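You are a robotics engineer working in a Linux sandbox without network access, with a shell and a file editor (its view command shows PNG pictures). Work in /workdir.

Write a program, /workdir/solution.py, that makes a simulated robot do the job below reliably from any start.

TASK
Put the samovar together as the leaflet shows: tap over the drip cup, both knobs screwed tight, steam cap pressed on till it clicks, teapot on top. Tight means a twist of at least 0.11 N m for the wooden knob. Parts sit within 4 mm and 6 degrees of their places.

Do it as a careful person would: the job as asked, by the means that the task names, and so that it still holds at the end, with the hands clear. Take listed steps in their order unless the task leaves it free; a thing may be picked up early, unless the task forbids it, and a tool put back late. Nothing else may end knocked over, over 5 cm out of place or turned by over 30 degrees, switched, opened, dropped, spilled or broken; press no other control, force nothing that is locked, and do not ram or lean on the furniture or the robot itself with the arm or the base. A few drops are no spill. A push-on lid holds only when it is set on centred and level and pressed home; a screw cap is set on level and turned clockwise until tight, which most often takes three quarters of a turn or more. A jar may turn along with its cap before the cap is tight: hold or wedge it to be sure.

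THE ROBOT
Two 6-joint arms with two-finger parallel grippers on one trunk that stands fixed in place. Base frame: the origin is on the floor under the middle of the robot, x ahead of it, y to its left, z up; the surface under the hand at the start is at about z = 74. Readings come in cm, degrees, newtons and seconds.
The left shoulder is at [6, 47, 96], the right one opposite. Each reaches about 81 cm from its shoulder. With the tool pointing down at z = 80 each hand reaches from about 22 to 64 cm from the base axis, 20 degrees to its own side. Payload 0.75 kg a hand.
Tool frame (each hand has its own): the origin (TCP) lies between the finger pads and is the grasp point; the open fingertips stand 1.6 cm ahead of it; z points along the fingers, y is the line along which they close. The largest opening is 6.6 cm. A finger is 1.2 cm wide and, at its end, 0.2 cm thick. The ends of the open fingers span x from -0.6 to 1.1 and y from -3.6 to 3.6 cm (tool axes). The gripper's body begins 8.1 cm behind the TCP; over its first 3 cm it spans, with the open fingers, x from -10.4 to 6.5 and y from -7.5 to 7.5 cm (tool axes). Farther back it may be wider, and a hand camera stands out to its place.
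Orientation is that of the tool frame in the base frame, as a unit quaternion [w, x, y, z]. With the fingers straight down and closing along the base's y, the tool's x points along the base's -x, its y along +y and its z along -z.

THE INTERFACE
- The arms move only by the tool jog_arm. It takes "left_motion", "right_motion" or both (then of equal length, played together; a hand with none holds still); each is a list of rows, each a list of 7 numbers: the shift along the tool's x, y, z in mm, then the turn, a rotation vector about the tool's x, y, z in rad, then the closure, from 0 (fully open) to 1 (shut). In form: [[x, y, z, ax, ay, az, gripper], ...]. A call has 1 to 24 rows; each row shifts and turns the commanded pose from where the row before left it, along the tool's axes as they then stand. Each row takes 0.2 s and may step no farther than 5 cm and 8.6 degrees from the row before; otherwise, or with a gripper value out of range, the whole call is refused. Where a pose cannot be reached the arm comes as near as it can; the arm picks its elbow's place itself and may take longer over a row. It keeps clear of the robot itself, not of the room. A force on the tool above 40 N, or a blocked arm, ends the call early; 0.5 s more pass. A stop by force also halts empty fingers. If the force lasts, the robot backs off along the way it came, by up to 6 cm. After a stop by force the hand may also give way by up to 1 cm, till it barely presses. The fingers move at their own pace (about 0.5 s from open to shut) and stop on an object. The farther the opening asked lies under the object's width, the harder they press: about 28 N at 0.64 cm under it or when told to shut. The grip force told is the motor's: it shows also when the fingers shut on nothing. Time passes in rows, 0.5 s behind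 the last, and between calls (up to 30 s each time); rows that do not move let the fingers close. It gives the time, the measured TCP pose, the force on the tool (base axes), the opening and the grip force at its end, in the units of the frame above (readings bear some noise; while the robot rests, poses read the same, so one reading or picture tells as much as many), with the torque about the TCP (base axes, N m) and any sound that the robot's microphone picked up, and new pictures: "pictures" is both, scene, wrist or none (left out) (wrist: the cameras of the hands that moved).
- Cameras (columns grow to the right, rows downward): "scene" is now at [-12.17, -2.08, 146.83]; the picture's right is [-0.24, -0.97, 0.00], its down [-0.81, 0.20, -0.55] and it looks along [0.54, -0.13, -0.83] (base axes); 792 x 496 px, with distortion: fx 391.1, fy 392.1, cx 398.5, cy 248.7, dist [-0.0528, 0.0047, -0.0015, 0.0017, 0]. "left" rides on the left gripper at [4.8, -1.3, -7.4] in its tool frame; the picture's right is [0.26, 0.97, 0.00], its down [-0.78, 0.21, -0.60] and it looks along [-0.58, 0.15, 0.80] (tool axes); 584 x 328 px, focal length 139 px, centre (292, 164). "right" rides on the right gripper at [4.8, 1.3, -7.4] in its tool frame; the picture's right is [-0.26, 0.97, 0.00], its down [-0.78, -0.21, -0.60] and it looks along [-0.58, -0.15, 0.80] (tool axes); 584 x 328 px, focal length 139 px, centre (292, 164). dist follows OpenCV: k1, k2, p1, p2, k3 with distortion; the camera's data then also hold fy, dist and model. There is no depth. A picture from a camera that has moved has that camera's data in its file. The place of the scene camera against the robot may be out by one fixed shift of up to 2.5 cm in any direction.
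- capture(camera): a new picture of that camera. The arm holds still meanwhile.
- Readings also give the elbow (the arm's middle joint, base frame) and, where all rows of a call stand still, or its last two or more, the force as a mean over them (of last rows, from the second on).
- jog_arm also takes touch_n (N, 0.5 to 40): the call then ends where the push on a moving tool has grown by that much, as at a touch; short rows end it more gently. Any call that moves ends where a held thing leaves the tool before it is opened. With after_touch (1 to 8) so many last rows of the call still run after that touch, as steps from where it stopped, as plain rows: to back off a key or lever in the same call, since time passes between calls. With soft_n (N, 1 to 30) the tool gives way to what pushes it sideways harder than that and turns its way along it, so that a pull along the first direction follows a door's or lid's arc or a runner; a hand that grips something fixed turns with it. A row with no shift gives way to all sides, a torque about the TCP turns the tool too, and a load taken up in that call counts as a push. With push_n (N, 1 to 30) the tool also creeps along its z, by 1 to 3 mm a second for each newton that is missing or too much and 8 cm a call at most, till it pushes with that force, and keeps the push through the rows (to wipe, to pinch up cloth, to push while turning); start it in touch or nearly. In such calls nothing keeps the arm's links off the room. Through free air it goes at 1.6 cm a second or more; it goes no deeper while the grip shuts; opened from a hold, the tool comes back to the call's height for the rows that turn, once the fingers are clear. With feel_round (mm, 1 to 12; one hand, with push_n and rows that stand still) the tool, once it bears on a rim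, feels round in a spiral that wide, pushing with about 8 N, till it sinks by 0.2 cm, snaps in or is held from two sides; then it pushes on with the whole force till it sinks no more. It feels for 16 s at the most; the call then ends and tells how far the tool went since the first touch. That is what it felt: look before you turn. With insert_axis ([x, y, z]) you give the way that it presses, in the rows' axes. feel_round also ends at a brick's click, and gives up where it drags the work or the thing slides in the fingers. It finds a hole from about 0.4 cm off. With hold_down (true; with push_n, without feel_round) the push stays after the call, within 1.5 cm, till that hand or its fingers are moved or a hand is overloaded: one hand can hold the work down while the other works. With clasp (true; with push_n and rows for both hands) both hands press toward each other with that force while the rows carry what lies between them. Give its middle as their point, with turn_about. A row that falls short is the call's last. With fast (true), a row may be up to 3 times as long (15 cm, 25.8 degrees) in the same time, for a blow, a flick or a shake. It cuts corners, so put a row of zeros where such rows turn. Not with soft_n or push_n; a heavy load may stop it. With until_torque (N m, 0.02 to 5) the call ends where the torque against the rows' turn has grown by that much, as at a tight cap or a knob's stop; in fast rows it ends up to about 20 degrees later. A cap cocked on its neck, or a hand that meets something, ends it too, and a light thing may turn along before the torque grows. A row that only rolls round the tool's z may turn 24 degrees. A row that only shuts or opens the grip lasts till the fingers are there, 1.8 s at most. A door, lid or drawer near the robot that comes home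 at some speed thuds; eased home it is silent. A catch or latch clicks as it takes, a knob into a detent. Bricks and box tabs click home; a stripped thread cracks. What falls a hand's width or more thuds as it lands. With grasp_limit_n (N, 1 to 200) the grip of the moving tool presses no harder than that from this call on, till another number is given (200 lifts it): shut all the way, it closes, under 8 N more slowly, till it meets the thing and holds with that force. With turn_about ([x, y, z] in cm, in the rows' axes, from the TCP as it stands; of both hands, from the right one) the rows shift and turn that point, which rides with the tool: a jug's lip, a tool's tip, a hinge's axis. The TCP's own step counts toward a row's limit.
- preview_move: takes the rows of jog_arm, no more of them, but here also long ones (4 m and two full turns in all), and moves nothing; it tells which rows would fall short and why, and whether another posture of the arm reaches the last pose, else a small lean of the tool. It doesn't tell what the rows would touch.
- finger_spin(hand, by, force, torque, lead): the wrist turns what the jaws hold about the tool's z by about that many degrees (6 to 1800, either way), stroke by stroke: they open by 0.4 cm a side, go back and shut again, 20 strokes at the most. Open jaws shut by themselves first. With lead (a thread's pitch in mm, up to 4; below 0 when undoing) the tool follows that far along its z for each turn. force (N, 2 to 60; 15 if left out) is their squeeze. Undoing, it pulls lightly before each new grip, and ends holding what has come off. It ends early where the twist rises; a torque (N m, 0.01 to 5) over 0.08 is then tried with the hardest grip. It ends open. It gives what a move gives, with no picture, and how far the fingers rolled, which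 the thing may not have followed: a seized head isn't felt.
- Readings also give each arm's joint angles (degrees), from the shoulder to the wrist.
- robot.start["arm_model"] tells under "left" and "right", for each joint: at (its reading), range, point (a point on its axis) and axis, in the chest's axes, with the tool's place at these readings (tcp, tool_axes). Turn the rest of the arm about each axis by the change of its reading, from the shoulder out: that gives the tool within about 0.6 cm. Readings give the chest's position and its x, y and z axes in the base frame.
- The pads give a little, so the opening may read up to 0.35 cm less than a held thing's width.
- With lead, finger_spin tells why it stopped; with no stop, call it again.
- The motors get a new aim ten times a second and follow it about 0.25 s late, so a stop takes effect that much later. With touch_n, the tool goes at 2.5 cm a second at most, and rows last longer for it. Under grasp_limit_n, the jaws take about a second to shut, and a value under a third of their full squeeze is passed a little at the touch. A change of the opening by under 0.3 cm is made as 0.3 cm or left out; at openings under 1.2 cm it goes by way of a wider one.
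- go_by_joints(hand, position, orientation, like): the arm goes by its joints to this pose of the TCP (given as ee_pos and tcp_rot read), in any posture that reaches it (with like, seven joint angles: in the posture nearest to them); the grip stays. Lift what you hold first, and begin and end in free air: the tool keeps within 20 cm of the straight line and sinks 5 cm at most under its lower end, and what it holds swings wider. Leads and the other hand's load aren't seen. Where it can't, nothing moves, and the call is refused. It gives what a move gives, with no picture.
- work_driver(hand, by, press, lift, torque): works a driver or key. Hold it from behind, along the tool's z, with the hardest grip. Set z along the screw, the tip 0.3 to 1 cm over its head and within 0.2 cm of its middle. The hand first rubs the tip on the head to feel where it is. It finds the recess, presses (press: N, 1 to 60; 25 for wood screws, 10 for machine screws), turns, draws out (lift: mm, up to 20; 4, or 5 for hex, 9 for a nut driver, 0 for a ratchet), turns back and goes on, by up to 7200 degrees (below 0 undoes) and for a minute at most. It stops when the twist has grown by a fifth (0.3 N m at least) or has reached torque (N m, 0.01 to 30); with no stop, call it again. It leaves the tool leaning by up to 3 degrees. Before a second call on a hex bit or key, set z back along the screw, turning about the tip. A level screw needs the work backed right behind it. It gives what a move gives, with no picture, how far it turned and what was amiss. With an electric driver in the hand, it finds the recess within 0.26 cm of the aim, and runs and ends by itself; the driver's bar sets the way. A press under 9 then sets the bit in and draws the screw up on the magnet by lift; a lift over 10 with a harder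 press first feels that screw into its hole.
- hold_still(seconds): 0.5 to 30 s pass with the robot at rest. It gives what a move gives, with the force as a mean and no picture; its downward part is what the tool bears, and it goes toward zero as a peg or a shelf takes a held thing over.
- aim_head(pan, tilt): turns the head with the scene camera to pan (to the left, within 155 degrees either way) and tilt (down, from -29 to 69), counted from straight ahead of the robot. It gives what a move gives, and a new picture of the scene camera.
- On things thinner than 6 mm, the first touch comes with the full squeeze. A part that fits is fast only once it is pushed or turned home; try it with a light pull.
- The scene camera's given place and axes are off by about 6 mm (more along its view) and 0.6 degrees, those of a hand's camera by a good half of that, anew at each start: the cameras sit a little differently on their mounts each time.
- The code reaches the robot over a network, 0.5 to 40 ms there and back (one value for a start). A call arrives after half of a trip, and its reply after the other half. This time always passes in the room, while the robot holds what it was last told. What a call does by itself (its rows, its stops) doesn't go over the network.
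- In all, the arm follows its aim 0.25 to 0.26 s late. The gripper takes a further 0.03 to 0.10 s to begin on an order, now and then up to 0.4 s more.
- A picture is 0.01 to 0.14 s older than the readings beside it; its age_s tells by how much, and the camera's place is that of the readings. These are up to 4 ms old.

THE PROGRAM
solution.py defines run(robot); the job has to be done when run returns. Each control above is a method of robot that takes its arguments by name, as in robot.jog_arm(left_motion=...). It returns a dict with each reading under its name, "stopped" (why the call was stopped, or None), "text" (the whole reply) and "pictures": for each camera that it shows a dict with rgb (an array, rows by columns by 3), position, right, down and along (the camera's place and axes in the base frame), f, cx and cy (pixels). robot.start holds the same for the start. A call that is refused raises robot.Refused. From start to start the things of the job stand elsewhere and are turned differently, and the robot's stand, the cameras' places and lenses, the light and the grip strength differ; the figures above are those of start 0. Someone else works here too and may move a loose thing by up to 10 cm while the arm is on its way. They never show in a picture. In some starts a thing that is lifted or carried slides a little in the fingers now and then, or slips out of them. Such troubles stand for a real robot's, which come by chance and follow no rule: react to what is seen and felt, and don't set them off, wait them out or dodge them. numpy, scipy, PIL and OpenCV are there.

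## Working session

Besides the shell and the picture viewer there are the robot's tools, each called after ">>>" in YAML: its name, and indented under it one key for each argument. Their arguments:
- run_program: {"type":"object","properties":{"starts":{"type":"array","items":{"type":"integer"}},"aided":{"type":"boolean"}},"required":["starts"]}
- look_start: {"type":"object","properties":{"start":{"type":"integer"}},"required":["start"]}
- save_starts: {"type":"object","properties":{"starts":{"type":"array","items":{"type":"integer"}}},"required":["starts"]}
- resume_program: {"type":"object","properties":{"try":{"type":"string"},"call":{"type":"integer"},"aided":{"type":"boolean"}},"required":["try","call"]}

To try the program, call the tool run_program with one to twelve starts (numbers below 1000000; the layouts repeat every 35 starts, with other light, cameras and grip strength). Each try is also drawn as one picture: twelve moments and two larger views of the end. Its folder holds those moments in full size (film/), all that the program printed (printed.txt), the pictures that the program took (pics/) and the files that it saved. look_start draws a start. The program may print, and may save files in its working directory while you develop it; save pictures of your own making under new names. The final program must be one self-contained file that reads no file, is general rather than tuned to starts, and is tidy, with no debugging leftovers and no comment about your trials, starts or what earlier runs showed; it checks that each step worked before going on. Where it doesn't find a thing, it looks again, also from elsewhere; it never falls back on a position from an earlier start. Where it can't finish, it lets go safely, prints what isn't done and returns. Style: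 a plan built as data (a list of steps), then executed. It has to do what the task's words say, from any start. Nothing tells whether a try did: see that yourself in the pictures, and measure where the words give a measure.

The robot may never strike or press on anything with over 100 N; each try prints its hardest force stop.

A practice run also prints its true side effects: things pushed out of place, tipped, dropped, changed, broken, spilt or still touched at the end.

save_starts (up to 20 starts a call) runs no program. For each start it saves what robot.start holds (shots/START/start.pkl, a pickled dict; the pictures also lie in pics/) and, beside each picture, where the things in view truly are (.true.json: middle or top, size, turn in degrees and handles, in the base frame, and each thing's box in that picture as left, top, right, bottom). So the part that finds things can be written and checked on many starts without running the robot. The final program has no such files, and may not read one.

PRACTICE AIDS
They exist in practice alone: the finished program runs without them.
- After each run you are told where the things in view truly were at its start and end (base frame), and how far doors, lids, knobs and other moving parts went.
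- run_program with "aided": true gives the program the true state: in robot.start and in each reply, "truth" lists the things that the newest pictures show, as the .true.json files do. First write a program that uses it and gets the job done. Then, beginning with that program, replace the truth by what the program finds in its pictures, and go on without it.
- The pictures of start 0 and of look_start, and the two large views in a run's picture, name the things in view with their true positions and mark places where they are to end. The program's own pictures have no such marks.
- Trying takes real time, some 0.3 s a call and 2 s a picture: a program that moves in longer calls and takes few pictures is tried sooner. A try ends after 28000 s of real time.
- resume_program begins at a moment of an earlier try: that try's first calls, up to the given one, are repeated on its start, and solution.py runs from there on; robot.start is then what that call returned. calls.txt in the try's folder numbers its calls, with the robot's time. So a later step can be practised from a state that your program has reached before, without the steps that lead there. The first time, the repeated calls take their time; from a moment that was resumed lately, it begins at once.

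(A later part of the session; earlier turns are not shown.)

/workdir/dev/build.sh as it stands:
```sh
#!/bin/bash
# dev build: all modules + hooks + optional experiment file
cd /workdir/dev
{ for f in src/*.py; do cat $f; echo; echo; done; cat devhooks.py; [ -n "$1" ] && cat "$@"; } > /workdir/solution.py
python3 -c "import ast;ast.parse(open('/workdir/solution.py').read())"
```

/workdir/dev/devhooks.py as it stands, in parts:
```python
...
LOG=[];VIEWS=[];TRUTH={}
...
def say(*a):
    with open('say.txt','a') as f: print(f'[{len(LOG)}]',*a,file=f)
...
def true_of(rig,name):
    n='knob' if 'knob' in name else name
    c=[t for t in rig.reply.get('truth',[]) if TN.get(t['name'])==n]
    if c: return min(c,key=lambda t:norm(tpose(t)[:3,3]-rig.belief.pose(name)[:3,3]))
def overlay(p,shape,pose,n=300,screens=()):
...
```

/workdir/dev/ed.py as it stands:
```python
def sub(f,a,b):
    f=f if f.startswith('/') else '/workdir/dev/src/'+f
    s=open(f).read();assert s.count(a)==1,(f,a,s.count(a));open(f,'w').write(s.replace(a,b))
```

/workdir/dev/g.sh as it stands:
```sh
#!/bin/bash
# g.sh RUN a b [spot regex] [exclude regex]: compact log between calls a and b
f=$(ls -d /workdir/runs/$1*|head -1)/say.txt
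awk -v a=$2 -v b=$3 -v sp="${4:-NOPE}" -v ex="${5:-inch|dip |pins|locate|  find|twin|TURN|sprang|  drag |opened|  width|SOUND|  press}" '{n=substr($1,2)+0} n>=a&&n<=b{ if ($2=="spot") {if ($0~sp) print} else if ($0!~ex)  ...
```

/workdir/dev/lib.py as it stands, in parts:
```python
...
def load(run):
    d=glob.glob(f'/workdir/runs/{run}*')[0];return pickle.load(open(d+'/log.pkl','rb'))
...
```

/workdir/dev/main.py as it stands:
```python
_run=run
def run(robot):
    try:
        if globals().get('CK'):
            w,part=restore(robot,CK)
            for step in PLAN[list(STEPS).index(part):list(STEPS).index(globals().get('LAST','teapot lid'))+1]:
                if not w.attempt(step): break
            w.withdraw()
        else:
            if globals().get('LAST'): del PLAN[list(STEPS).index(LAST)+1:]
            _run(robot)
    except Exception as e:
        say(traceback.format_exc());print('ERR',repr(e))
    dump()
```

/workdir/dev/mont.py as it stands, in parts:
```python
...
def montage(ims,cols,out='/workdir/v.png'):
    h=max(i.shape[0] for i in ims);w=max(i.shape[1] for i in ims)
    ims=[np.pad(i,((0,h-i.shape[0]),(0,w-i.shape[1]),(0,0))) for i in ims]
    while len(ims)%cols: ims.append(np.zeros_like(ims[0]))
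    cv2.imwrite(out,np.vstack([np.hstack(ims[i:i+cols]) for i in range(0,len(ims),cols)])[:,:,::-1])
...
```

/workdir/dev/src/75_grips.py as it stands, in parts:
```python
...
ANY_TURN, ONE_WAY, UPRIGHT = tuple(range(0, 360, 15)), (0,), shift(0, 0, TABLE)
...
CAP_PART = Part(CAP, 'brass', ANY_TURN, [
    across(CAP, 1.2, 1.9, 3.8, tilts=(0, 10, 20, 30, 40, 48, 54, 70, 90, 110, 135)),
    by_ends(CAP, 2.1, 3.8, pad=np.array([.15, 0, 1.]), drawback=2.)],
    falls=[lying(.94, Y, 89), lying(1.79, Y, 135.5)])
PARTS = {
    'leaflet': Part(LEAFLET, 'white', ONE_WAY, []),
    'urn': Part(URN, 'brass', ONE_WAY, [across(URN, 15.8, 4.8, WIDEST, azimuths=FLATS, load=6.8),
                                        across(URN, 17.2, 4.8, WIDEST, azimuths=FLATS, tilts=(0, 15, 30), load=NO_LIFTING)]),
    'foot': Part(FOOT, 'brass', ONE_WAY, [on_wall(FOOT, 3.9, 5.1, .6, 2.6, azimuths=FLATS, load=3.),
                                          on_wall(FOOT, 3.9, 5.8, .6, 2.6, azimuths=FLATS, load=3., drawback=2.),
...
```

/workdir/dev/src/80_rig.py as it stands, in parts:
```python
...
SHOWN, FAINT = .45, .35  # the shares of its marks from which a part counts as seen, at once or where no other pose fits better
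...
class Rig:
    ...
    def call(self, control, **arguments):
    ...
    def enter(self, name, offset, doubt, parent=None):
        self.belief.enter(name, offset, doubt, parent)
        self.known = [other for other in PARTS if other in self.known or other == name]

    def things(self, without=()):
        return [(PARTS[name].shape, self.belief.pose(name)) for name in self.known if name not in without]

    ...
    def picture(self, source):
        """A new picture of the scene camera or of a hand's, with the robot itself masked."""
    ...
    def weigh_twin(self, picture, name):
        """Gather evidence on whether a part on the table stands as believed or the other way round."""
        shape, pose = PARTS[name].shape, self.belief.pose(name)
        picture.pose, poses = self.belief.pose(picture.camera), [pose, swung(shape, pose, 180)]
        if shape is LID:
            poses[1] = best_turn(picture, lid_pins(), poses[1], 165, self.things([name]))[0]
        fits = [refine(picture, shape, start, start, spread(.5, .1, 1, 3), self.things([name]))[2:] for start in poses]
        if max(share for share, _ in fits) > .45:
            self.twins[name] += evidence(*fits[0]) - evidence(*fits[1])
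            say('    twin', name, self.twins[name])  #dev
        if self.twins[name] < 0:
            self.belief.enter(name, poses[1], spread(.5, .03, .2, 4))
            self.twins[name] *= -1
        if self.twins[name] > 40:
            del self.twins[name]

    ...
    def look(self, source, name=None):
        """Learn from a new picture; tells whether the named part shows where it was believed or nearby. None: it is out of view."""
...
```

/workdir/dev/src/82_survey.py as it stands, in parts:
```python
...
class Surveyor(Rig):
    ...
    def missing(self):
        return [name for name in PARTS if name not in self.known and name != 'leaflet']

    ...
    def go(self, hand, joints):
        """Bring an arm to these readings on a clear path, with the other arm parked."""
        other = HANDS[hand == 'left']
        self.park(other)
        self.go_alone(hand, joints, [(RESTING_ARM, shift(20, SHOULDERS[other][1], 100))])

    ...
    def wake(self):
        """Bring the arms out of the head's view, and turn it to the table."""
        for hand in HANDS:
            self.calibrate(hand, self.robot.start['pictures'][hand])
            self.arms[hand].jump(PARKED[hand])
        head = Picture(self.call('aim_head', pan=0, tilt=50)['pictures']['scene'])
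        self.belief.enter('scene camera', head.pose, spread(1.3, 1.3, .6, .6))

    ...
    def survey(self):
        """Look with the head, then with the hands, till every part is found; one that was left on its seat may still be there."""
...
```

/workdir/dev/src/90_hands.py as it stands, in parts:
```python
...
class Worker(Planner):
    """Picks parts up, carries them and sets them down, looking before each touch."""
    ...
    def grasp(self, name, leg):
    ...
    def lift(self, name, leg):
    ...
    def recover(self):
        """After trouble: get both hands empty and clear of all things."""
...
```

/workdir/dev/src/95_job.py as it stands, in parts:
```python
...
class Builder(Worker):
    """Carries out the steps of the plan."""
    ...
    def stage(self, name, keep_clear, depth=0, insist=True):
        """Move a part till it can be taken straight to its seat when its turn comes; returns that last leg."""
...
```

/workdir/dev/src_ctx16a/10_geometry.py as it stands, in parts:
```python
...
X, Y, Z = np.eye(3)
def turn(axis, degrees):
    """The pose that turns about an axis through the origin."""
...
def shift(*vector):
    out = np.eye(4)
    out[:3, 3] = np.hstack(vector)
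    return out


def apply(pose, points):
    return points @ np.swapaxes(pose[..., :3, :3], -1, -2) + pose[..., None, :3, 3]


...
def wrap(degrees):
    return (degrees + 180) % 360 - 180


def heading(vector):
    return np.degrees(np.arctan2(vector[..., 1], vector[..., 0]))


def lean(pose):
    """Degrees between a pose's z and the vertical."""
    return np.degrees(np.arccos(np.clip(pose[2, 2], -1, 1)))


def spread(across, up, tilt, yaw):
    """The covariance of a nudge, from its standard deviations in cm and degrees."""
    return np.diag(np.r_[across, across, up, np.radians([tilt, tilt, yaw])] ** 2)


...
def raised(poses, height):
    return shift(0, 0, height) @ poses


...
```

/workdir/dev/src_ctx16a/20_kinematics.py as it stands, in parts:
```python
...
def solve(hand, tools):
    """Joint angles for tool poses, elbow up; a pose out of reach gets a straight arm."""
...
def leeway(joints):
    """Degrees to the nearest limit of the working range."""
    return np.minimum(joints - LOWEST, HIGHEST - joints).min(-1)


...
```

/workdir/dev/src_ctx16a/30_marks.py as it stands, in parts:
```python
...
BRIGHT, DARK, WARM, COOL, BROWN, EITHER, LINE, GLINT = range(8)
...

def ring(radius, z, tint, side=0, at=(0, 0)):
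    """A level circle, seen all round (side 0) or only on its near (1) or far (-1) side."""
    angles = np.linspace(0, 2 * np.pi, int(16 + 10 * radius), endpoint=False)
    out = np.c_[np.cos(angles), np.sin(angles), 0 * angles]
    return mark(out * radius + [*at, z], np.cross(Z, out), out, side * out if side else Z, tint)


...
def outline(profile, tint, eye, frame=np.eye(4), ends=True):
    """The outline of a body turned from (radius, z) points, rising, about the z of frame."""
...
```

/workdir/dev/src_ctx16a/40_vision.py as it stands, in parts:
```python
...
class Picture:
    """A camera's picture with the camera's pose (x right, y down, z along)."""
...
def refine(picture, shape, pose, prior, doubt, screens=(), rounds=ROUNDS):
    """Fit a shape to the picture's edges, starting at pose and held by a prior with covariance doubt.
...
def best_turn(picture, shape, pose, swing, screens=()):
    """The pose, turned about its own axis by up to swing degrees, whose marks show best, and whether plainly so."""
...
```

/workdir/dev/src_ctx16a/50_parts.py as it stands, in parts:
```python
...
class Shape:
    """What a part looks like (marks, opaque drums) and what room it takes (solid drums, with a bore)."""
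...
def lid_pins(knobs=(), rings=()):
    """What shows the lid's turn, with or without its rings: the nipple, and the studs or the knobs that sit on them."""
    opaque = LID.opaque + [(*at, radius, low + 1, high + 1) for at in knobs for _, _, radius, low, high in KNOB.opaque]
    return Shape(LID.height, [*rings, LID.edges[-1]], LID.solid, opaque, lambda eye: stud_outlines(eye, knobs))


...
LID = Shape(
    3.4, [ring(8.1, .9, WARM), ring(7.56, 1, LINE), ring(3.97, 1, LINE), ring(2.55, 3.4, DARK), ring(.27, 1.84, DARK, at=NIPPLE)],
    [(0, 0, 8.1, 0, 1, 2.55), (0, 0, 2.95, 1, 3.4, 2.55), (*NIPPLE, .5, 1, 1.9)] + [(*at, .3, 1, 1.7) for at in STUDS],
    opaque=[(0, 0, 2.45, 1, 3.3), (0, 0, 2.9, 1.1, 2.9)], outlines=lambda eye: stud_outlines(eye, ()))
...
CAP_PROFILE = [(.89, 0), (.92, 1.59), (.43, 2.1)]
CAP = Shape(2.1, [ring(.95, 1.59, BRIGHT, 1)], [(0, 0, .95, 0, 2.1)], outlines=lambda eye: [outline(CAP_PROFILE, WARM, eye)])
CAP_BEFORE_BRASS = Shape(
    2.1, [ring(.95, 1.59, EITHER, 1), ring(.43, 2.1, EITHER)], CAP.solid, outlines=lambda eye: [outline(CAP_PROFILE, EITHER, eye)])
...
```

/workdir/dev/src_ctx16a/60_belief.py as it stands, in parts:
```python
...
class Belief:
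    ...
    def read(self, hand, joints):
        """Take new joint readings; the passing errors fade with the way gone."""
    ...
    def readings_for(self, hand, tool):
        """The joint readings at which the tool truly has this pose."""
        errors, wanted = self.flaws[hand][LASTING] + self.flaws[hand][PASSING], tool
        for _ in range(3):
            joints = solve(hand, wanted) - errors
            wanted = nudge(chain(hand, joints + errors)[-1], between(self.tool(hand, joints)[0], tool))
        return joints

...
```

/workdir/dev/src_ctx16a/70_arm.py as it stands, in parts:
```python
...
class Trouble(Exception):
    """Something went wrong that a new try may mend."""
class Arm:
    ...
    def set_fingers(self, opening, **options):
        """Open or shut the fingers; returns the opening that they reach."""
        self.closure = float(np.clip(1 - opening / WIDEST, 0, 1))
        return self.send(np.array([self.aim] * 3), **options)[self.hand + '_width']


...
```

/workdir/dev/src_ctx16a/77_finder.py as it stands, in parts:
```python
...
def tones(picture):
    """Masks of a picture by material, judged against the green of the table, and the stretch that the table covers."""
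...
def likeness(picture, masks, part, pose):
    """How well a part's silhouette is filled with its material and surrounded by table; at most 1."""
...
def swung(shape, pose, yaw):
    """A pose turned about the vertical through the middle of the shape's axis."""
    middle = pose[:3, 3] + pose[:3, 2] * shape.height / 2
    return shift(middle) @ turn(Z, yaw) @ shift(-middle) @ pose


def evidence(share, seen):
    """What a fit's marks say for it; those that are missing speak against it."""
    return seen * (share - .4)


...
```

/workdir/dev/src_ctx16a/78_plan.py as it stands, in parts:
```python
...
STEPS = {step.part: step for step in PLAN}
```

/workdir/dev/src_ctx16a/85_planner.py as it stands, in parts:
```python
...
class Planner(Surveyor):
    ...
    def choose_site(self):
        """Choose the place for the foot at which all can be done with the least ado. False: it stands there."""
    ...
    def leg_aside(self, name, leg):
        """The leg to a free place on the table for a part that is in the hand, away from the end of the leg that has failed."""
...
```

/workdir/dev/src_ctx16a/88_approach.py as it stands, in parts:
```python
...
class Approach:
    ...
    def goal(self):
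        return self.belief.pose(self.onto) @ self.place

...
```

View /workdir/v.png

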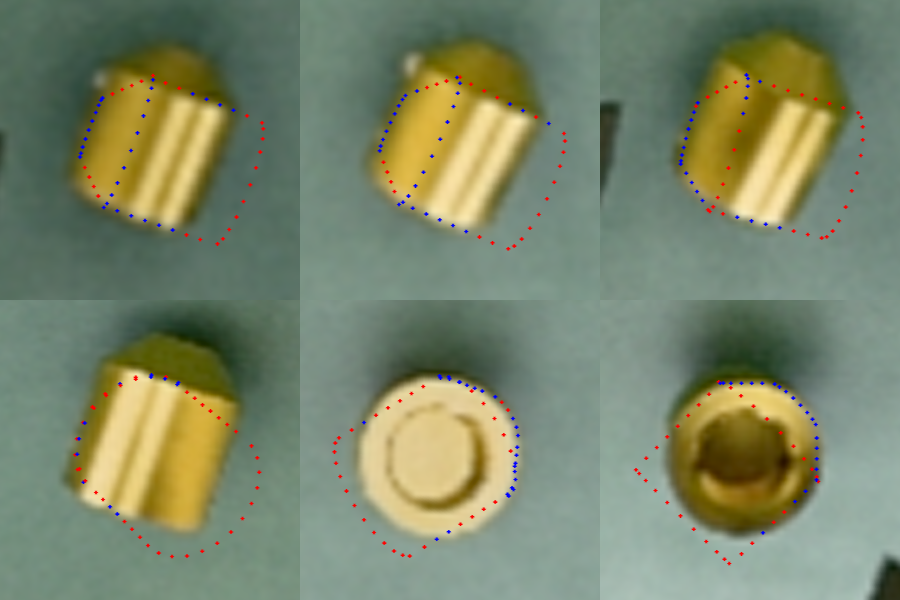

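```bash
cd /workdir/dev; grep -n "^class Shape" -A22 src/50_parts.py; cat > capq.py <<'E'
exec(open('lib.py').read())
L,V=load('052');ims=[]
def under(m): 
    m=m.copy();m[:,9:12]*=-1;return m
S2=Shape(2.1,[ring(.93,1.59,EITHER,1),under(ring(.55,0,EITHER)),under(ring(.89,0,EITHER))],CAP.solid,outlines=lambda eye:[outline(CAP_PROFILE,WARM,eye)])
for i in (920,924,926,950,957,959):
    _,name,camera,cp,pose,others,good,share=[v for v in V if v[0]==i and v[1]=='steam cap'][-1]
    r=L[i-1][2];p=Picture(r['pictures']['left'],cp);m=tones(p)
    t=[t for t in r['truth'] if t['name']=='steam cap'][0]
    c=apply(pose,np.array([[0,0,1.05]]))[0]
    print(i,'true',t['tilt'],t['yaw'])
    for rest in CAP_PART.rests+CAP_PART.falls:
        F=[]
        for yaw in range(0,360 if lean(rest)>1 else 1,15):
            s=shift(c[:2],0)@turn(Z,yaw)@shift(-apply(rest,1.05*Z[None])[0,:2],0)@rest
            q,_,sh,seen=refine(p,S2,s,s,spread(1,.1,1.5,12));F.append((likeness(p,m,CAP_PART,q),sh,heading(q[:3,2]),q))
        F.sort(key=lambda f:-f[0]-f[1]);print('  ',round(lean(rest)),*[f'({a:.2f} {s:.2f} {y:.0f})' for a,s,y,_ in F[:6]])
        if abs(lean(rest)-t['tilt'])<10:
            f=max([f for f in F if abs(wrap(f[2]-95))<25],key=lambda f:f[1]);print('   true fit',np.round(f[:3],2));ims.append(overlay(p,S2,f[3],300,[]))
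montage(ims,3)
E
python3 capq.py
```

```text
10:class Shape:
11-    """What a part looks like (marks, opaque drums) and what room it takes (solid drums, with a bore)."""
12-
13-    def __init__(self, height, edges, solid, opaque=(), outlines=lambda eye: [], screen=None):
14-        self.height = height
15-        self.edges = edges
16-        self.outlines = outlines
17-        self.opaque = opaque
18-        self.solid = np.array([(*drum, -9)[:6] for drum in solid], float)
19-        self.screen = screen or [(x, y, radius + .1, low, high) for x, y, radius, low, high, _ in self.solid]
20-        self.radius = (np.hypot(*self.solid[:, :2].T) + self.solid[:, 2]).max()
21-
22-    def marks(self, eye):
23-        return np.vstack(self.edges + self.outlines(eye))
24-
25-
26-def plate_edges():
27-    sides = [turn(Z, angle)[:3, :3] for angle in (0, 90, 180, 270)]
28-    return ([line(side @ [-6, 6, 1.68], side @ [6, 6, 1.68], side @ Y, WARM) for side in sides[:2] + sides[3:]]
29-            + [line([s * 2.4, -6, 1.68], [s * 6, -6, 1.68], -Y, WARM) for s in (1, -1)]
30-            + [line([s * 2.04, -7, 1.32], [s * 2.04, -12.5, 1.32], s * X, WARM) for s in (1, -1)])
31-
32-
920 true 93 -5.0
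   0 (0.89 0.45 162)
   89 (0.90 0.51 -106) (0.90 0.49 -83) (0.90 0.49 -85) (0.90 0.48 -109) (0.86 0.40 32) (0.81 0.41 -139)
   true fit [ 0.76  0.42 85.97]
   136 (0.92 0.44 93) (0.92 0.43 96) (0.90 0.41 80) (0.90 0.40 75) (0.85 0.43 -117) (0.85 0.41 -93)
924 true 93 -5.0
   0 (0.69 0.40 -20)
   89 (0.78 0.69 -101) (0.79 0.68 -96) (0.79 0.53 -110) (0.76 0.56 -87) (0.74 0.50 -147) (0.74 0.49 -156)
   true fit [  0.71   0.44 113.12]
   136 (0.81 0.46 94) (0.77 0.50 82) (0.73 0.53 -96) (0.80 0.46 97) (0.75 0.50 -102) (0.73 0.51 -94)
926 true 93 -5.0
   0 (0.78 0.38 -128)
   89 (0.87 0.67 -97) (0.87 0.66 -93) (0.87 0.66 -93) (0.85 0.50 -110) (0.82 0.47 -138) (0.81 0.45 -145)
   true fit [  0.83   0.33 102.77]
   136 (0.83 0.51 -118) (0.82 0.51 -123) (0.84 0.49 -110) (0.91 0.39 91) (0.91 0.37 98) (0.88 0.39 84)
950 true 137 -143.0
   0 (0.81 0.44 165)
   89 (0.83 0.42 103) (0.84 0.41 -76) (0.84 0.41 -78) (0.71 0.54 4) (0.84 0.40 -79) (0.71 0.53 5)
   136 (0.84 0.65 91) (0.83 0.65 97) (0.83 0.34 88) (0.79 0.31 -71) (0.74 0.31 -95) (0.68 0.37 159)
   true fit [ 0.84  0.65 91.35]
957 true 137 -143.0
   0 (0.44 0.44 -130)
   89 (0.45 0.44 18) (0.45 0.44 -79) (0.44 0.44 21) (0.46 0.43 6) (0.45 0.43 -176) (0.45 0.43 -44)
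   136 (0.48 0.54 120) (0.49 0.53 121) (0.49 0.52 88) (0.49 0.52 90) (0.49 0.49 105) (0.47 0.38 -105)
   true fit [ 0.49  0.52 87.98]
959 true 137 -143.0
   0 (0.78 0.42 -96)
   89 (0.84 0.50 -86) (0.83 0.45 -49) (0.85 0.42 -62) (0.86 0.41 104) (0.80 0.45 -104) (0.84 0.39 98)
   136 (0.97 0.63 103) (0.97 0.63 99) (0.96 0.62 107) (0.87 0.48 -132) (0.86 0.44 -120) (0.85 0.45 -115)
   true fit [  0.97   0.63 103.24]
```

View /workdir/v.png

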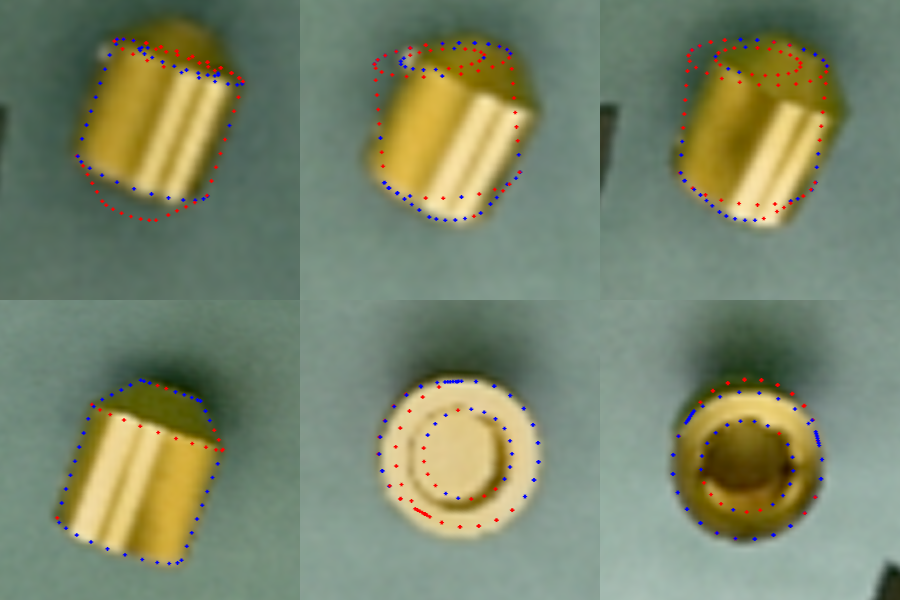

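```bash
cd /workdir/dev; cat > e_.py <<'E'
from ed import sub
sub('50_parts.py','''CAP = Shape(2.1, [ring(.95, 1.59, BRIGHT, 1)], [(0, 0, .95, 0, 2.1)], outlines=lambda eye: [outline(CAP_PROFILE, WARM, eye)])
''','''CAP = Shape(2.1, [ring(radius, 0, EITHER, facing=-Z) for radius in (.55, .89)], [(0, 0, .95, 0, 2.1)],
            outlines=lambda eye: [outline(CAP_PROFILE, WARM, eye), ring(.95, 1.59, BRIGHT if eye[2] > 6 else EITHER, 1)])
''')
sub('30_marks.py','''def ring(radius, z, tint, side=0, at=(0, 0)):
    """A level circle, seen all round (side 0) or only on its near (1) or far (-1) side."""''','''def ring(radius, z, tint, side=0, at=(0, 0), facing=Z):
    """A level circle, seen all round (side 0) from where it is facing, or only on its near (1) or far (-1) side."""''')
sub('30_marks.py','side * out if side else Z, tint)','side * out if side else facing, tint)')
sub('80_rig.py','''        """Gather evidence on whether a part on the table stands as believed or the other way round."""
        shape, pose = PARTS[name].shape, self.belief.pose(name)
        picture.pose, poses = self.belief.pose(picture.camera), [pose, swung(shape, pose, 180)]
        if shape is LID:
            poses[1] = best_turn(picture, lid_pins(), poses[1], 165, self.things([name]))[0]
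        fits = [refine(picture, shape, start, start, spread(.5, .1, 1, 3), self.things([name]))[2:] for start in poses]
        if max(share for share, _ in fits) > .45:
            self.twins[name] += evidence(*fits[0]) - evidence(*fits[1])
            say('    twin', name, self.twins[name])  #dev
        if self.twins[name] < 0:
            self.belief.enter(name, poses[1], spread(.5, .03, .2, 4))
''','''        """Gather evidence on whether a part on the table lies as believed, or in another way that looks alike."""
        shape, pose = PARTS[name].shape, self.belief.pose(name)
        picture.pose, rivals = self.belief.pose(picture.camera), [swung(shape, pose, 180)]
        if shape is LID:
            rivals = [best_turn(picture, lid_pins(), rivals[0], 165, self.things([name]))[0]]
        if shape is CAP:
            fallen = [shift(((pose - rest) @ shift(Z * shape.height / 2))[:2, 3], 0) @ rest for rest in PARTS[name].falls]
            rivals = [swung(shape, rest, yaw) for rest in fallen for yaw in ANY_TURN]
            rivals = [rival for rival in rivals if lean(inv(pose) @ rival) > 35]
        own, *fits = (refine(picture, shape, start, start, spread(.5, .1, 1, 3), self.things([name]))[2:] for start in [pose, *rivals])
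        best = np.argmax([evidence(*fit) for fit in fits])
        if max(own[0], fits[best][0]) > SHOWN:
            self.twins[name] += evidence(*own) - evidence(*fits[best])
            say('    twin', name, self.twins[name])  #dev
        if self.twins[name] < 0:
            self.belief.enter(name, rivals[best], spread(.5, .03, .2, 4))
''')
E
python3 e_.py
cat > drop.py <<'E'
TRIES=60;_deliver=Worker.deliver;DROPS=[4];RNG=np.random.default_rng(5)
def deliver(self,name,leg):
    if leg.final and name==DROPNAME and DROPS[0]:
        DROPS[0]-=1;arm=self.arms[leg.hand]
        self.go(leg.hand,self.belief.readings_for(leg.hand,raised(leg.goal,STEPS[name].depth+2.5)@inv(self.belief.offsets[name])))
        self.look(leg.hand);t=true_of(self,name);print('AT SEAT',len(LOG),t and t['tilt'])
        l=self.leg_aside(name,leg._replace(goal=shift(RNG.uniform(35,55),RNG.uniform(20,45),0)))
        self.go(leg.hand,self.belief.readings_for(leg.hand,raised(l.goal@l.grip,RNG.uniform(8,20))))
        arm.set_fingers(4);self.call('hold_still',seconds=2);self.held=None
        raise Trouble('DROPPED')
    _deliver(self,name,leg)
Worker.deliver=deliver
E
./ck2.sh "051_start241:742:steam cap" "051_start246:731:steam cap"; (echo "DROPNAME='steam cap'"; cat drop.py) >> last.py; ./build.sh main.py last.py
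```

```text
(no output)
```

>>> resume_program:
  try: "051_start241"
  call: 742
  aided: true

```text
start 241: the program ran to its end; ended at 1509 s after 177 calls; force stops 0; side effects: none; picture: runs/054_start241/film.png
truly, at the start (base frame, cm): samovar foot middle [71.2, 16.1, 77.1], turned 85.0 degrees; ash pan middle [50.0, 13.5, 75.0], turned 149.0 degrees; iron grate middle [32.2, -5.9, 75.4], turned 81.0 degrees; samovar urn middle [49.9, 41.6, 82.9], turned -176.0 degrees; ring lid middle [51.0, -4.7, 75.7], turned -90.0 degrees; samovar crown middle [55.9, -20.9, 76.2], turned -71.0 degrees; small teapot middle [31.8, -17.2, 77.9], turned -172.0 degrees; small teapot lid middle [31.6, 2.8, 75.6], turned 82.0 degrees; tap key middle [43.5, 57.9, 77.1], turned 8.0 degrees; wooden knob middle [25.8, 22.4, 75.2], turned -176.0 degrees; wooden knob middle [31.3, 12.8, 75.2], turned 161.0 degrees; steam cap middle [45.1, 22.9, 75.0], turned 94.0 degrees; key block middle [30.0, 51.0, 75.1], turned -90.0 degrees
truly, at the end (base frame, cm): samovar foot middle [33.5, 9.3, 77.1], turned 86.0 degrees; samovar urn middle [31.4, 9.3, 88.3], turned 84.0 degrees; ring lid middle [27.9, 9.6, 93.5], turned 85.0 degrees; samovar crown middle [55.9, -20.9, 76.2], turned -71.0 degrees; small teapot middle [31.8, -17.2, 77.9], turned -172.0 degrees; small teapot lid middle [40.5, 51.8, 75.6], turned 118.0 degrees; tap key middle [39.9, 8.5, 86.7], turned -95.0 degrees; wooden knob middle [27.3, 3.4, 94.6], turned 69.0 degrees; wooden knob middle [28.4, 15.7, 94.6], turned 97.0 degrees; steam cap middle [33.6, 9.0, 93.9], turned -91.0 degrees; key block middle [30.0, 51.0, 75.1], turned -90.0 degrees
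AT SEAT 761 0
steam cap: DROPPED
AT SEAT 789 0
steam cap: DROPPED
AT SEAT 818 1
steam cap: DROPPED
AT SEAT 843 0
steam cap: DROPPED
```

>>> resume_program:
  try: "051_start246"
  call: 731
  aided: true

```text
start 246: the program ran to its end; ended at 1432 s after 192 calls; force stops 0; side effects: none; picture: runs/055_start246/film.png
truly, at the start (base frame, cm): samovar foot middle [56.6, 9.0, 77.1], turned -105.0 degrees; ash pan middle [46.3, -10.1, 75.0], turned -101.0 degrees; iron grate middle [37.5, -10.1, 75.4], turned 163.0 degrees; samovar urn middle [55.9, 36.1, 82.9], turned 89.0 degrees; ring lid middle [60.8, -11.8, 75.7], turned -173.0 degrees; samovar crown middle [65.1, -36.5, 76.2], turned -162.0 degrees; small teapot middle [43.6, -43.7, 77.9], turned -88.0 degrees; small teapot lid middle [46.1, -27.1, 75.6], turned -70.0 degrees; tap key middle [39.6, 45.5, 77.1], turned -66.0 degrees; wooden knob middle [35.0, 14.5, 75.2], turned -108.0 degrees; wooden knob middle [35.7, 51.8, 75.2], turned -8.0 degrees; steam cap middle [56.1, -23.7, 75.0], turned -2.0 degrees; key block middle [40.0, 41.0, 75.1], turned -90.0 degrees
truly, at the end (base frame, cm): samovar foot middle [33.6, 3.3, 77.1], turned -106.0 degrees; samovar urn middle [35.5, 2.6, 88.3], turned -105.0 degrees; ring lid middle [39.1, 1.5, 93.5], turned -105.0 degrees; samovar crown middle [65.1, -36.5, 76.2], turned -162.0 degrees; small teapot middle [43.6, -43.7, 77.9], turned -88.0 degrees; small teapot lid middle [46.1, -27.1, 75.6], turned -70.0 degrees; tap key middle [27.3, 4.9, 86.7], turned -105.0 degrees; wooden knob middle [37.5, -4.5, 94.6], turned 76.0 degrees; wooden knob middle [40.7, 7.5, 94.6], turned -151.0 degrees; steam cap middle [33.5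, 3.0, 93.9], turned 11.0 degrees; key block middle [40.0, 41.0, 75.1], turned -90.0 degrees
AT SEAT 746 1
steam cap: DROPPED
AT SEAT 768 1
steam cap: DROPPED
AT SEAT 790 0
steam cap: DROPPED
AT SEAT 811 1
steam cap: DROPPED
```

```bash
cd /workdir/dev; for r in 054 055; do grep "LEG\|pick steam\|twin" /workdir/runs/$r*/say.txt | sed 's/miss.*TRUE/T/; s/  */ /g' | cut -c1-150; done
```

```text
[742] LEG steam cap left cost 1.7 True [46. 22. 74.] -> [34. 8. 93.] yaw 99 lean 0 tilt 0
[752] pick steam cap left T z [74.0, 76.1] c [45.1, 22.9, 75.0] tilt 0 yaw 94.0 belief-err [ 0.85 -0.55 0.04]
[771] LEG steam cap left cost 1.7 True [47. 24. 74.] -> [34. 8. 93.] yaw 84 lean 0 tilt 0
[779] pick steam cap left T z [74.0, 76.1] c [46.6, 24.4, 75.0] tilt 0 yaw 109.0 belief-err [ 0.87 -0.59 0.05]
[798] LEG steam cap left cost 1.7 True [49. 22. 74.] -> [34. 8. 93.] yaw 84 lean 0 tilt 0
[808] pick steam cap left T z [74.0, 76.1] c [48.0, 22.6, 75.0] tilt 0 yaw 88.0 belief-err [ 0.81 -0.58 0.05]
[825] LEG steam cap left cost 1.7 True [48. 29. 74.] -> [34. 8. 93.] yaw 84 lean 0 tilt 0
[833] pick steam cap left T z [74.0, 76.1] c [46.8, 29.8, 75.0] tilt 0 yaw -53.0 belief-err [ 0.82 -0.65 0.05]
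[850] LEG steam cap left cost 1.7 True [47. 24. 74.] -> [34. 8. 93.] yaw 84 lean 0 tilt 0
[857] pick steam cap left T z [74.0, 76.1] c [46.7, 24.7, 75.0] tilt 0 yaw -173.0 belief-err [ 0.81 -0.56 0.05]
[731] LEG steam cap right cost 2.1 True [ 55. -24. 74.] -> [33. 3. 93.] yaw 4 lean 0 tilt 10
[739] pick steam cap right T z [74.0, 76.1] c [56.1, -23.7, 75.0] tilt 0 yaw -2.0 belief-err [-0.85 0.1 0.04]
[753] LEG steam cap right cost 2.1 True [ 55. -21. 74.] -> [33. 3. 93.] yaw 4 lean 0 tilt 10
[761] pick steam cap right T z [74.0, 76.1] c [56.0, -20.7, 75.0] tilt 0 yaw 1.0 belief-err [-0.79 0.1 0.05]
[775] LEG steam cap right cost 2.1 True [ 55. -21. 74.] -> [33. 3. 93.] yaw 4 lean 0 tilt 10
[783] pick steam cap right T z [74.0, 76.1] c [56.2, -20.7, 75.0] tilt 0 yaw 3.0 belief-err [-0.82 0.11 0.05]
[796] LEG steam cap right cost 2.1 True [ 55. -21. 74.] -> [33. 3. 93.] yaw 4 lean 0 tilt 10
[804] pick steam cap right T z [74.0, 76.1] c [55.7, -20.7, 75.0] tilt 0 yaw 6.0 belief-err [-0.79 0.09 0.05]
[817] LEG steam cap right cost 2.1 True [ 55. -21. 74.] -> [33. 3. 93.] yaw 4 lean 0 tilt 10
[828] pick steam cap right T z [74.0, 76.1] c [55.7, -21.0, 75.0] tilt 0 yaw 9.0 belief-err [-0.82 0.16 0.05]
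```

```bash
cd /workdir/dev; cat > drop.py <<'E'
def _run(robot):
    w=Builder(robot);w.wake();w.survey();w.choose_site();RNG=np.random.default_rng(int(robot.start['left_ee_pos'][0]*100))
    name=DROPNAME
    for k in range(5):
        for tries in range(8):
            try:
                w.recover()
                if w.missing(): w.survey()
                leg=w.stage(name,[]);w.grasp(name,leg);w.lift(name,leg);arm=w.arms[leg.hand]
                w.go(leg.hand,w.belief.readings_for(leg.hand,raised(leg.goal,STEPS[name].depth+2.5)@inv(w.belief.offsets[name])))
                w.look(leg.hand);t=true_of(w,name);print('AT SEAT',len(LOG),t and t['tilt'])
                if k==4: return
                l=w.leg_aside(name,leg);G=raised(l.goal@l.grip,RNG.uniform(10,16))
                T=[G@turn(ax,a) for ax in (X,Y) for a in (-80,-65,-50,50,65,80)];T=[t for t in T if leeway(solve(leg.hand,t))>3 and lean(t)>100 and lean(t@inv(l.grip))>45] or [G]
                w.go(leg.hand,w.belief.readings_for(leg.hand,T[RNG.integers(len(T))]))
                arm.set_fingers(5);w.call('hold_still',seconds=2);w.held=None
                w.picture('scene');t=true_of(w,name);print(' fell',t and (t['centre'],t['tilt']))
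                break
            except Trouble as e: say('TROUBLE',e);print(len(LOG),e)
        else: return
E
(echo "DROPNAME='steam cap'"; cat drop.py) > last.py; ./build.sh main.py last.py
```

```text
(no output)
```

>>> run_program:
  starts: [235,236,237,238]
  aided: true

```text
start 235: the program ran to its end; ended at 182 s after 77 calls; force stops 0; side effects: none; picture: runs/056_start235/film.png
truly, at the start (base frame, cm): samovar foot middle [43.1, 6.0, 77.1], turned -90.0 degrees; ash pan middle [30.4, 19.9, 75.0], turned -15.0 degrees; iron grate middle [35.4, -11.8, 75.4], turned 104.0 degrees; samovar urn middle [61.3, 29.4, 82.9], turned -74.0 degrees; ring lid middle [51.9, -14.0, 75.7], turned -92.0 degrees; samovar crown middle [55.1, -31.1, 76.2], turned -119.0 degrees; small teapot middle [38.4, -33.9, 77.9], turned 112.0 degrees; small teapot lid middle [25.5, -28.0, 75.6], turned 117.0 degrees; tap key middle [25.5, 29.9, 77.1], turned -127.0 degrees; wooden knob middle [27.6, -5.9, 75.2], turned 109.0 degrees; wooden knob middle [39.1, 35.2, 75.2], turned 57.0 degrees; steam cap middle [56.0, -2.9, 75.0], turned 19.0 degrees; key block middle [30.0, 41.0, 75.1], turned -90.0 degrees
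truly, at the end (base frame, cm): samovar foot middle [43.1, 6.0, 77.1], turned -90.0 degrees; ash pan middle [30.4, 19.9, 75.0], turned -15.0 degrees; iron grate middle [35.4, -11.8, 75.4], turned 104.0 degrees; samovar urn middle [61.3, 29.4, 82.9], turned -74.0 degrees; ring lid middle [51.9, -14.0, 75.7], turned -92.0 degrees; samovar crown middle [55.1, -31.1, 76.2], turned -119.0 degrees; small teapot middle [38.4, -33.9, 77.9], turned 112.0 degrees; small teapot lid middle [25.5, -28.0, 75.6], turned 117.0 degrees; tap key middle [25.5, 29.9, 77.1], turned -127.0 degrees; wooden knob middle [27.6, -5.9, 75.2], turned 109.0 degrees; wooden knob middle [39.1, 35.2, 75.2], turned 57.0 degrees; steam cap middle [28.1, -36.0, 75.0], turned -47.0 degrees; key block middle [30.0, 41.0, 75.1], turned -90.0 degrees; leaflet middle [74.0, -29.3, 87.3], turned -95.0 degrees
AT SEAT 36 0
 fell ([28.1, -36.0, 75.0], 137)
49 no way leads the steam cap to its seat
53 no way leads the steam cap to its seat
57 no way leads the steam cap to its seat
61 no way leads the steam cap to its seat
65 no way leads the steam cap to its seat
69 no way leads the steam cap to its seat
73 no way leads the steam cap to its seat
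77 no way leads the steam cap to its seat

start 236: the program ran to its end; ended at 353 s after 164 calls; force stops 0; side effects: sam vent is still touched; picture: runs/056_start236/film.png
truly, at the start (base frame, cm): samovar foot middle [42.0, 8.9, 77.1], turned -95.0 degrees; ash pan middle [26.5, -5.4, 75.0], turned 6.0 degrees; iron grate middle [34.6, -13.7, 75.4], turned 2.0 degrees; samovar urn middle [52.8, 33.6, 82.9], turned -93.0 degrees; ring lid middle [53.6, -8.9, 75.7], turned -96.0 degrees; samovar crown middle [50.4, -27.5, 76.2], turned 165.0 degrees; small teapot middle [35.8, -37.9, 77.9], turned -77.0 degrees; small teapot lid middle [35.8, -24.8, 75.6], turned 4.0 degrees; tap key middle [29.4, 50.5, 77.1], turned -158.0 degrees; wooden knob middle [44.2, 52.1, 75.2], turned 149.0 degrees; wooden knob middle [24.5, 6.1, 75.2], turned 37.0 degrees; steam cap middle [25.9, 14.4, 75.0], turned 35.0 degrees; key block middle [30.0, 41.0, 75.1], turned -90.0 degrees
truly, at the end (base frame, cm): samovar foot middle [42.0, 8.9, 77.1], turned -95.0 degrees; ash pan middle [26.5, -5.4, 75.0], turned 6.0 degrees; iron grate middle [34.6, -13.7, 75.4], turned 2.0 degrees; samovar urn middle [52.8, 33.6, 82.9], turned -93.0 degrees; ring lid middle [53.6, -8.9, 75.7], turned -96.0 degrees; samovar crown middle [50.4, -27.5, 76.2], turned 165.0 degrees; small teapot middle [35.8, -37.9, 77.9], turned -77.0 degrees; small teapot lid middle [35.8, -24.8, 75.6], turned 4.0 degrees; tap key middle [29.4, 50.5, 77.1], turned -158.0 degrees; wooden knob middle [44.2, 52.1, 75.2], turned 149.0 degrees; wooden knob middle [24.5, 6.1, 75.2], turned 37.0 degrees; steam cap middle [31.2, 4.7, 114.8], turned 153.0 degrees
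AT SEAT 62 1
 fell ([40.2, 23.8, 75.0], 0)
AT SEAT 87 1
 fell ([37.3, 16.9, 74.9], 93)
102 the steam cap has moved
139 the steam cap has moved
144 the steam cap has moved
AT SEAT 161 179
161 no room to put the steam cap down
162 no room to put the steam cap down
163 no room to put the steam cap down
164 no room to put the steam cap down
164 a straight move would swing the arm

start 237: the program ran to its end; ended at 278 s after 129 calls; force stops 0; side effects: sam vent is still touched; picture: runs/056_start237/film.png
truly, at the start (base frame, cm): samovar foot middle [49.0, 10.6, 77.1], turned -89.0 degrees; ash pan middle [29.9, 12.4, 75.0], turned 132.0 degrees; iron grate middle [36.6, -10.0, 75.4], turned 8.0 degrees; samovar urn middle [52.8, 38.4, 82.9], turned 0.0 degrees; ring lid middle [51.7, -7.6, 75.7], turned 12.0 degrees; samovar crown middle [59.5, -33.5, 76.2], turned 42.0 degrees; small teapot middle [40.4, -34.1, 77.9], turned -33.0 degrees; small teapot lid middle [30.6, -20.5, 75.6], turned 87.0 degrees; tap key middle [32.0, 56.4, 77.1], turned -10.0 degrees; wooden knob middle [29.2, 49.7, 75.2], turned -92.0 degrees; wooden knob middle [35.9, 22.0, 75.2], turned 138.0 degrees; steam cap middle [42.8, -22.3, 75.0], turned 116.0 degrees; key block middle [35.0, 46.0, 75.1], turned -90.0 degrees
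truly, at the end (base frame, cm): samovar foot middle [49.0, 10.6, 77.1], turned -89.0 degrees; ash pan middle [29.9, 12.4, 75.0], turned 132.0 degrees; iron grate middle [36.6, -10.0, 75.4], turned 8.0 degrees; samovar urn middle [52.8, 38.4, 82.9], turned 0.0 degrees; ring lid middle [51.7, -7.6, 75.7], turned 12.0 degrees; samovar crown middle [59.5, -33.5, 76.2], turned 42.0 degrees; small teapot middle [40.4, -34.1, 77.9], turned -33.0 degrees; small teapot lid middle [30.6, -20.5, 75.6], turned 87.0 degrees; tap key middle [32.0, 56.4, 77.1], turned -10.0 degrees; wooden knob middle [29.2, 49.7, 75.2], turned -92.0 degrees; wooden knob middle [35.9, 22.0, 75.2], turned 138.0 degrees; steam cap middle [29.1, -8.8, 121.5], turned 13.0 degrees; key block middle [35.0, 46.0, 75.1], turned -90.0 degrees
AT SEAT 32 1
 fell ([47.9, -27.8, 74.9], 90)
44 the steam cap has moved
51 the steam cap has moved
AT SEAT 124 3
124 no room to put the steam cap down
125 no room to put the steam cap down
126 no room to put the steam cap down
127 no room to put the steam cap down
128 no room to put the steam cap down
129 no room to put the steam cap down

start 238: the program ran to its end; ended at 1060 s after 357 calls; force stops 0; side effects: none; picture: runs/056_start238/film.png
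truly, at the start (base frame, cm): samovar foot middle [53.5, 5.8, 77.1], turned -121.0 degrees; ash pan middle [38.6, -20.2, 75.0], turned -144.0 degrees; iron grate middle [29.7, -14.5, 75.4], turned -95.0 degrees; samovar urn middle [52.5, 36.6, 82.9], turned 77.0 degrees; ring lid middle [53.8, -16.2, 75.7], turned -179.0 degrees; samovar crown middle [51.3, -31.9, 76.2], turned 167.0 degrees; small teapot middle [38.9, -35.7, 77.9], turned 81.0 degrees; small teapot lid middle [26.1, -29.2, 75.6], turned 62.0 degrees; tap key middle [34.5, 38.6, 77.1], turned -8.0 degrees; wooden knob middle [36.6, -2.9, 75.2], turned 17.0 degrees; wooden knob middle [32.5, 14.2, 75.2], turned 62.0 degrees; steam cap middle [27.5, -41.0, 75.0], turned 180.0 degrees; key block middle [30.0, 36.0, 75.1], turned -90.0 degrees
truly, at the end (base frame, cm): samovar foot middle [53.5, 5.8, 77.1], turned -121.0 degrees; ash pan middle [38.6, -20.2, 75.0], turned -144.0 degrees; iron grate middle [29.7, -14.5, 75.4], turned -95.0 degrees; samovar urn middle [52.5, 36.6, 82.9], turned 77.0 degrees; ring lid middle [53.8, -16.2, 75.7], turned -179.0 degrees; samovar crown middle [51.3, -31.9, 76.2], turned 167.0 degrees; small teapot middle [38.9, -35.7, 77.9], turned 81.0 degrees; small teapot lid middle [26.1, -29.2, 75.6], turned 62.0 degrees; tap key middle [34.5, 38.6, 77.1], turned -8.0 degrees; wooden knob middle [36.6, -2.9, 75.2], turned 17.0 degrees; wooden knob middle [32.5, 14.2, 75.2], turned 62.0 degrees; key block middle [30.0, 36.0, 75.1], turned -90.0 degrees
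33 the right arm was stopped: stopped in row 19 (right hand): the held thing left the tool; the commanded pose is now the measured one
83 not in sight: steam cap
129 not in sight: steam cap
175 not in sight: steam cap
221 not in sight: steam cap
267 not in sight: steam cap
312 not in sight: steam cap
357 not in sight: steam cap
```

```bash
cd /workdir/dev; for r in 056_start236:88 056_start237:33 ; do ./g.sh ${r%:*} ${r#*:} 170 NOPE 'inch|dip |pins|TURN|sprang|  drag |opened|SOUND|  press|    turn|settle|safe way|twin [^s]|width|down|  find|locate -1' | sed 's/miss.*T c/T c/; s/ yaw [-0-9.]* be/ be/'| cut -c1-130; echo; done;  ./g.sh 056_start238 15 34 NOPE 'inch|dip |pins|TURN|sprang|  drag |opened|  press|    turn|settle|twin [^s]|width|down|  find|locate' | cut -c1-170
```

```text
[95] locate 0.83 0.69 [37.52 16.45 74.]
[95] locate 0.86 0.64 [37.77 15.64 74.94]
[95] locate 0.91 0.52 [36.82 16.28 75.79]
[102] locate 0.89 0.38 [37.54 15.96 74.]
[102] locate 0.92 0.50 [37.44 17.39 75.02]
[102] locate 0.88 0.41 [37.73 17.54 75.79]
[102] twin steam cap 10.834976138101094
[102] TROUBLE the steam cap has moved
[104] LEG steam cap left cost 8.9 False [37. 17. 75.] -> [37. 47. 75.] yaw 67 lean 89 tilt 1
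[109] twin steam cap 9.145978912642367
[111] twin steam cap 12.896743628677928
[114] pick steam cap left T c [37.3, 16.9, 74.9] tilt 93 be [1.16 0.68 -0.01]
[119] in hand [0.01 -0.01 -0.07 0.26 0.25 0.21] T c [37.1, 17.0, 77.8] tilt 93 be [1.22 0.62 -0.06]
[123] twin second knob 63.96515925315428
[133] twin steam cap 6.988431491211696
[133] placed steam cap [-0.09 0.16 -0. -0. 0. -0.16] T c [36.9, 48.2, 74.9] tilt 90 be [-0.58 -0.38 0.04]
[139] twin steam cap -0.9631301531747605
[139] TROUBLE the steam cap has moved
[140] LEG steam cap left cost 8.8 False [38. 48. 75.] -> [37. 47. 75.] yaw 67 lean 89 tilt 1
[144] twin steam cap -22.320636827249828
[144] TROUBLE the steam cap has moved
[150] twin steam cap 28.84231800415246
[152] twin steam cap 26.3300444871835
[153] pick steam cap left T c [36.9, 48.2, 74.9] tilt 90 be [-0.63 -0.36 0.05]
[158] in hand [0.11 0. 0.06 -0.01 -0.45 -0.13] T c [36.8, 48.1, 77.8] tilt 90 be [-0.61 -0.28 0.01]
[164] TROUBLE a straight move would swing the arm

[41] locate 0.75 0.58 [47.89 -27.91 74.01]
[41] locate 0.89 0.55 [47.56 -28.73 74.94]
[41] locate 0.94 0.55 [47.44 -27.9 75.78]
[41] twin steam cap -3.5260707143590615
[44] twin steam cap -22.37179074831986
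[44] TROUBLE the steam cap has moved
[45] LEG steam cap right cost 10.1 False [48. -27. 75.] -> [47. -25. 75.] yaw 73 lean 89 tilt 1
[49] twin steam cap 7.249086014128913
[51] twin steam cap -6.277191661853655
[51] TROUBLE the steam cap has moved
[53] LEG steam cap right cost 16.5 False [48. -27. 76.] -> [44. -22. 75.] yaw -12 lean 89 tilt 46
[56] twin steam cap 1.9021579498009933
[58] twin steam cap 0.11928981345131628
[59] pick steam cap right T c [47.9, -27.8, 74.9] tilt 90 be [-0.79 0.52 0.89]
[64] JUMP REFUSED teapot -2.3446772414173367
[64] in hand [0.13 -0.01 -0.06 -0.53 -0.59 -0.12] T c [47.9, -27.7, 77.9] tilt 90 be [-0.85 0.6 0.83]
[77] twin steam cap -28.85832354975849
[77] placed steam cap [1.8 0.1 0.85 67.49 -9.38 -158.18] T c [44.5, -22.4, 75.0] tilt 137 be [1.23 -0.56 0.02]
[77] LEG steam cap right cost 13.4 False [45. -22. 76.] -> [44. -22. 75.] yaw -12 lean 89 tilt 46
[83] twin steam cap 30.07414624024991
[85] twin steam cap 35.2399156129427
[86] pick steam cap right T c [44.5, -22.4, 75.0] tilt 137 be [1.37 -0.51 0.01]
[91] in hand [-0.08 0.02 0.08 0.12 -0.27 0.55] T c [44.4, -22.4, 77.8] tilt 137 be [1.39 -0.56 -0.02]
[105] twin steam cap 38.97100390476654
[105] placed steam cap [0.19 0.17 0.01 0. -0. -0.04] T c [44.5, -22.6, 74.9] tilt 92 be [-0.52 1.36 0.01]
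[112] twin steam cap 49.060855689278426
[116] pick steam cap right T c [44.5, -22.6, 74.9] tilt 92 be [-0.5 1.35 0.01]
[121] in hand [-0.04 -0. 0.1 -0.11 -0.45 0.36] T c [44.6, -22.6, 77.8] tilt 92 be [-0.58 1.41 0.02]

[24] pick steam cap right miss [0.02 0.02 -0.03 0. 0. 0.] [-2.58 15.83 146.64 40.52 28.69 33.73] T c [27.5, -41.0, 75.0] tilt 0 yaw 180.0 be [-0.55 -0. 0.04]
[29] in hand [0.03 0.01 0.07 0.11 0.22 -0.01] T c [27.6, -41.1, 78.1] tilt 1 yaw 180.0 be [-0.59 0.04 -0.01]
[29] safe way True
[33] STOPPED jog_arm stopped in row 19 (right hand): the held thing left the tool; the commanded pose is now the measured one
[33] SOUND heard: thud, thud, thud, thud
[33] TROUBLE the right arm was stopped: stopped in row 19 (right hand): the held thing left the tool; the commanded pose is now the measured one
```

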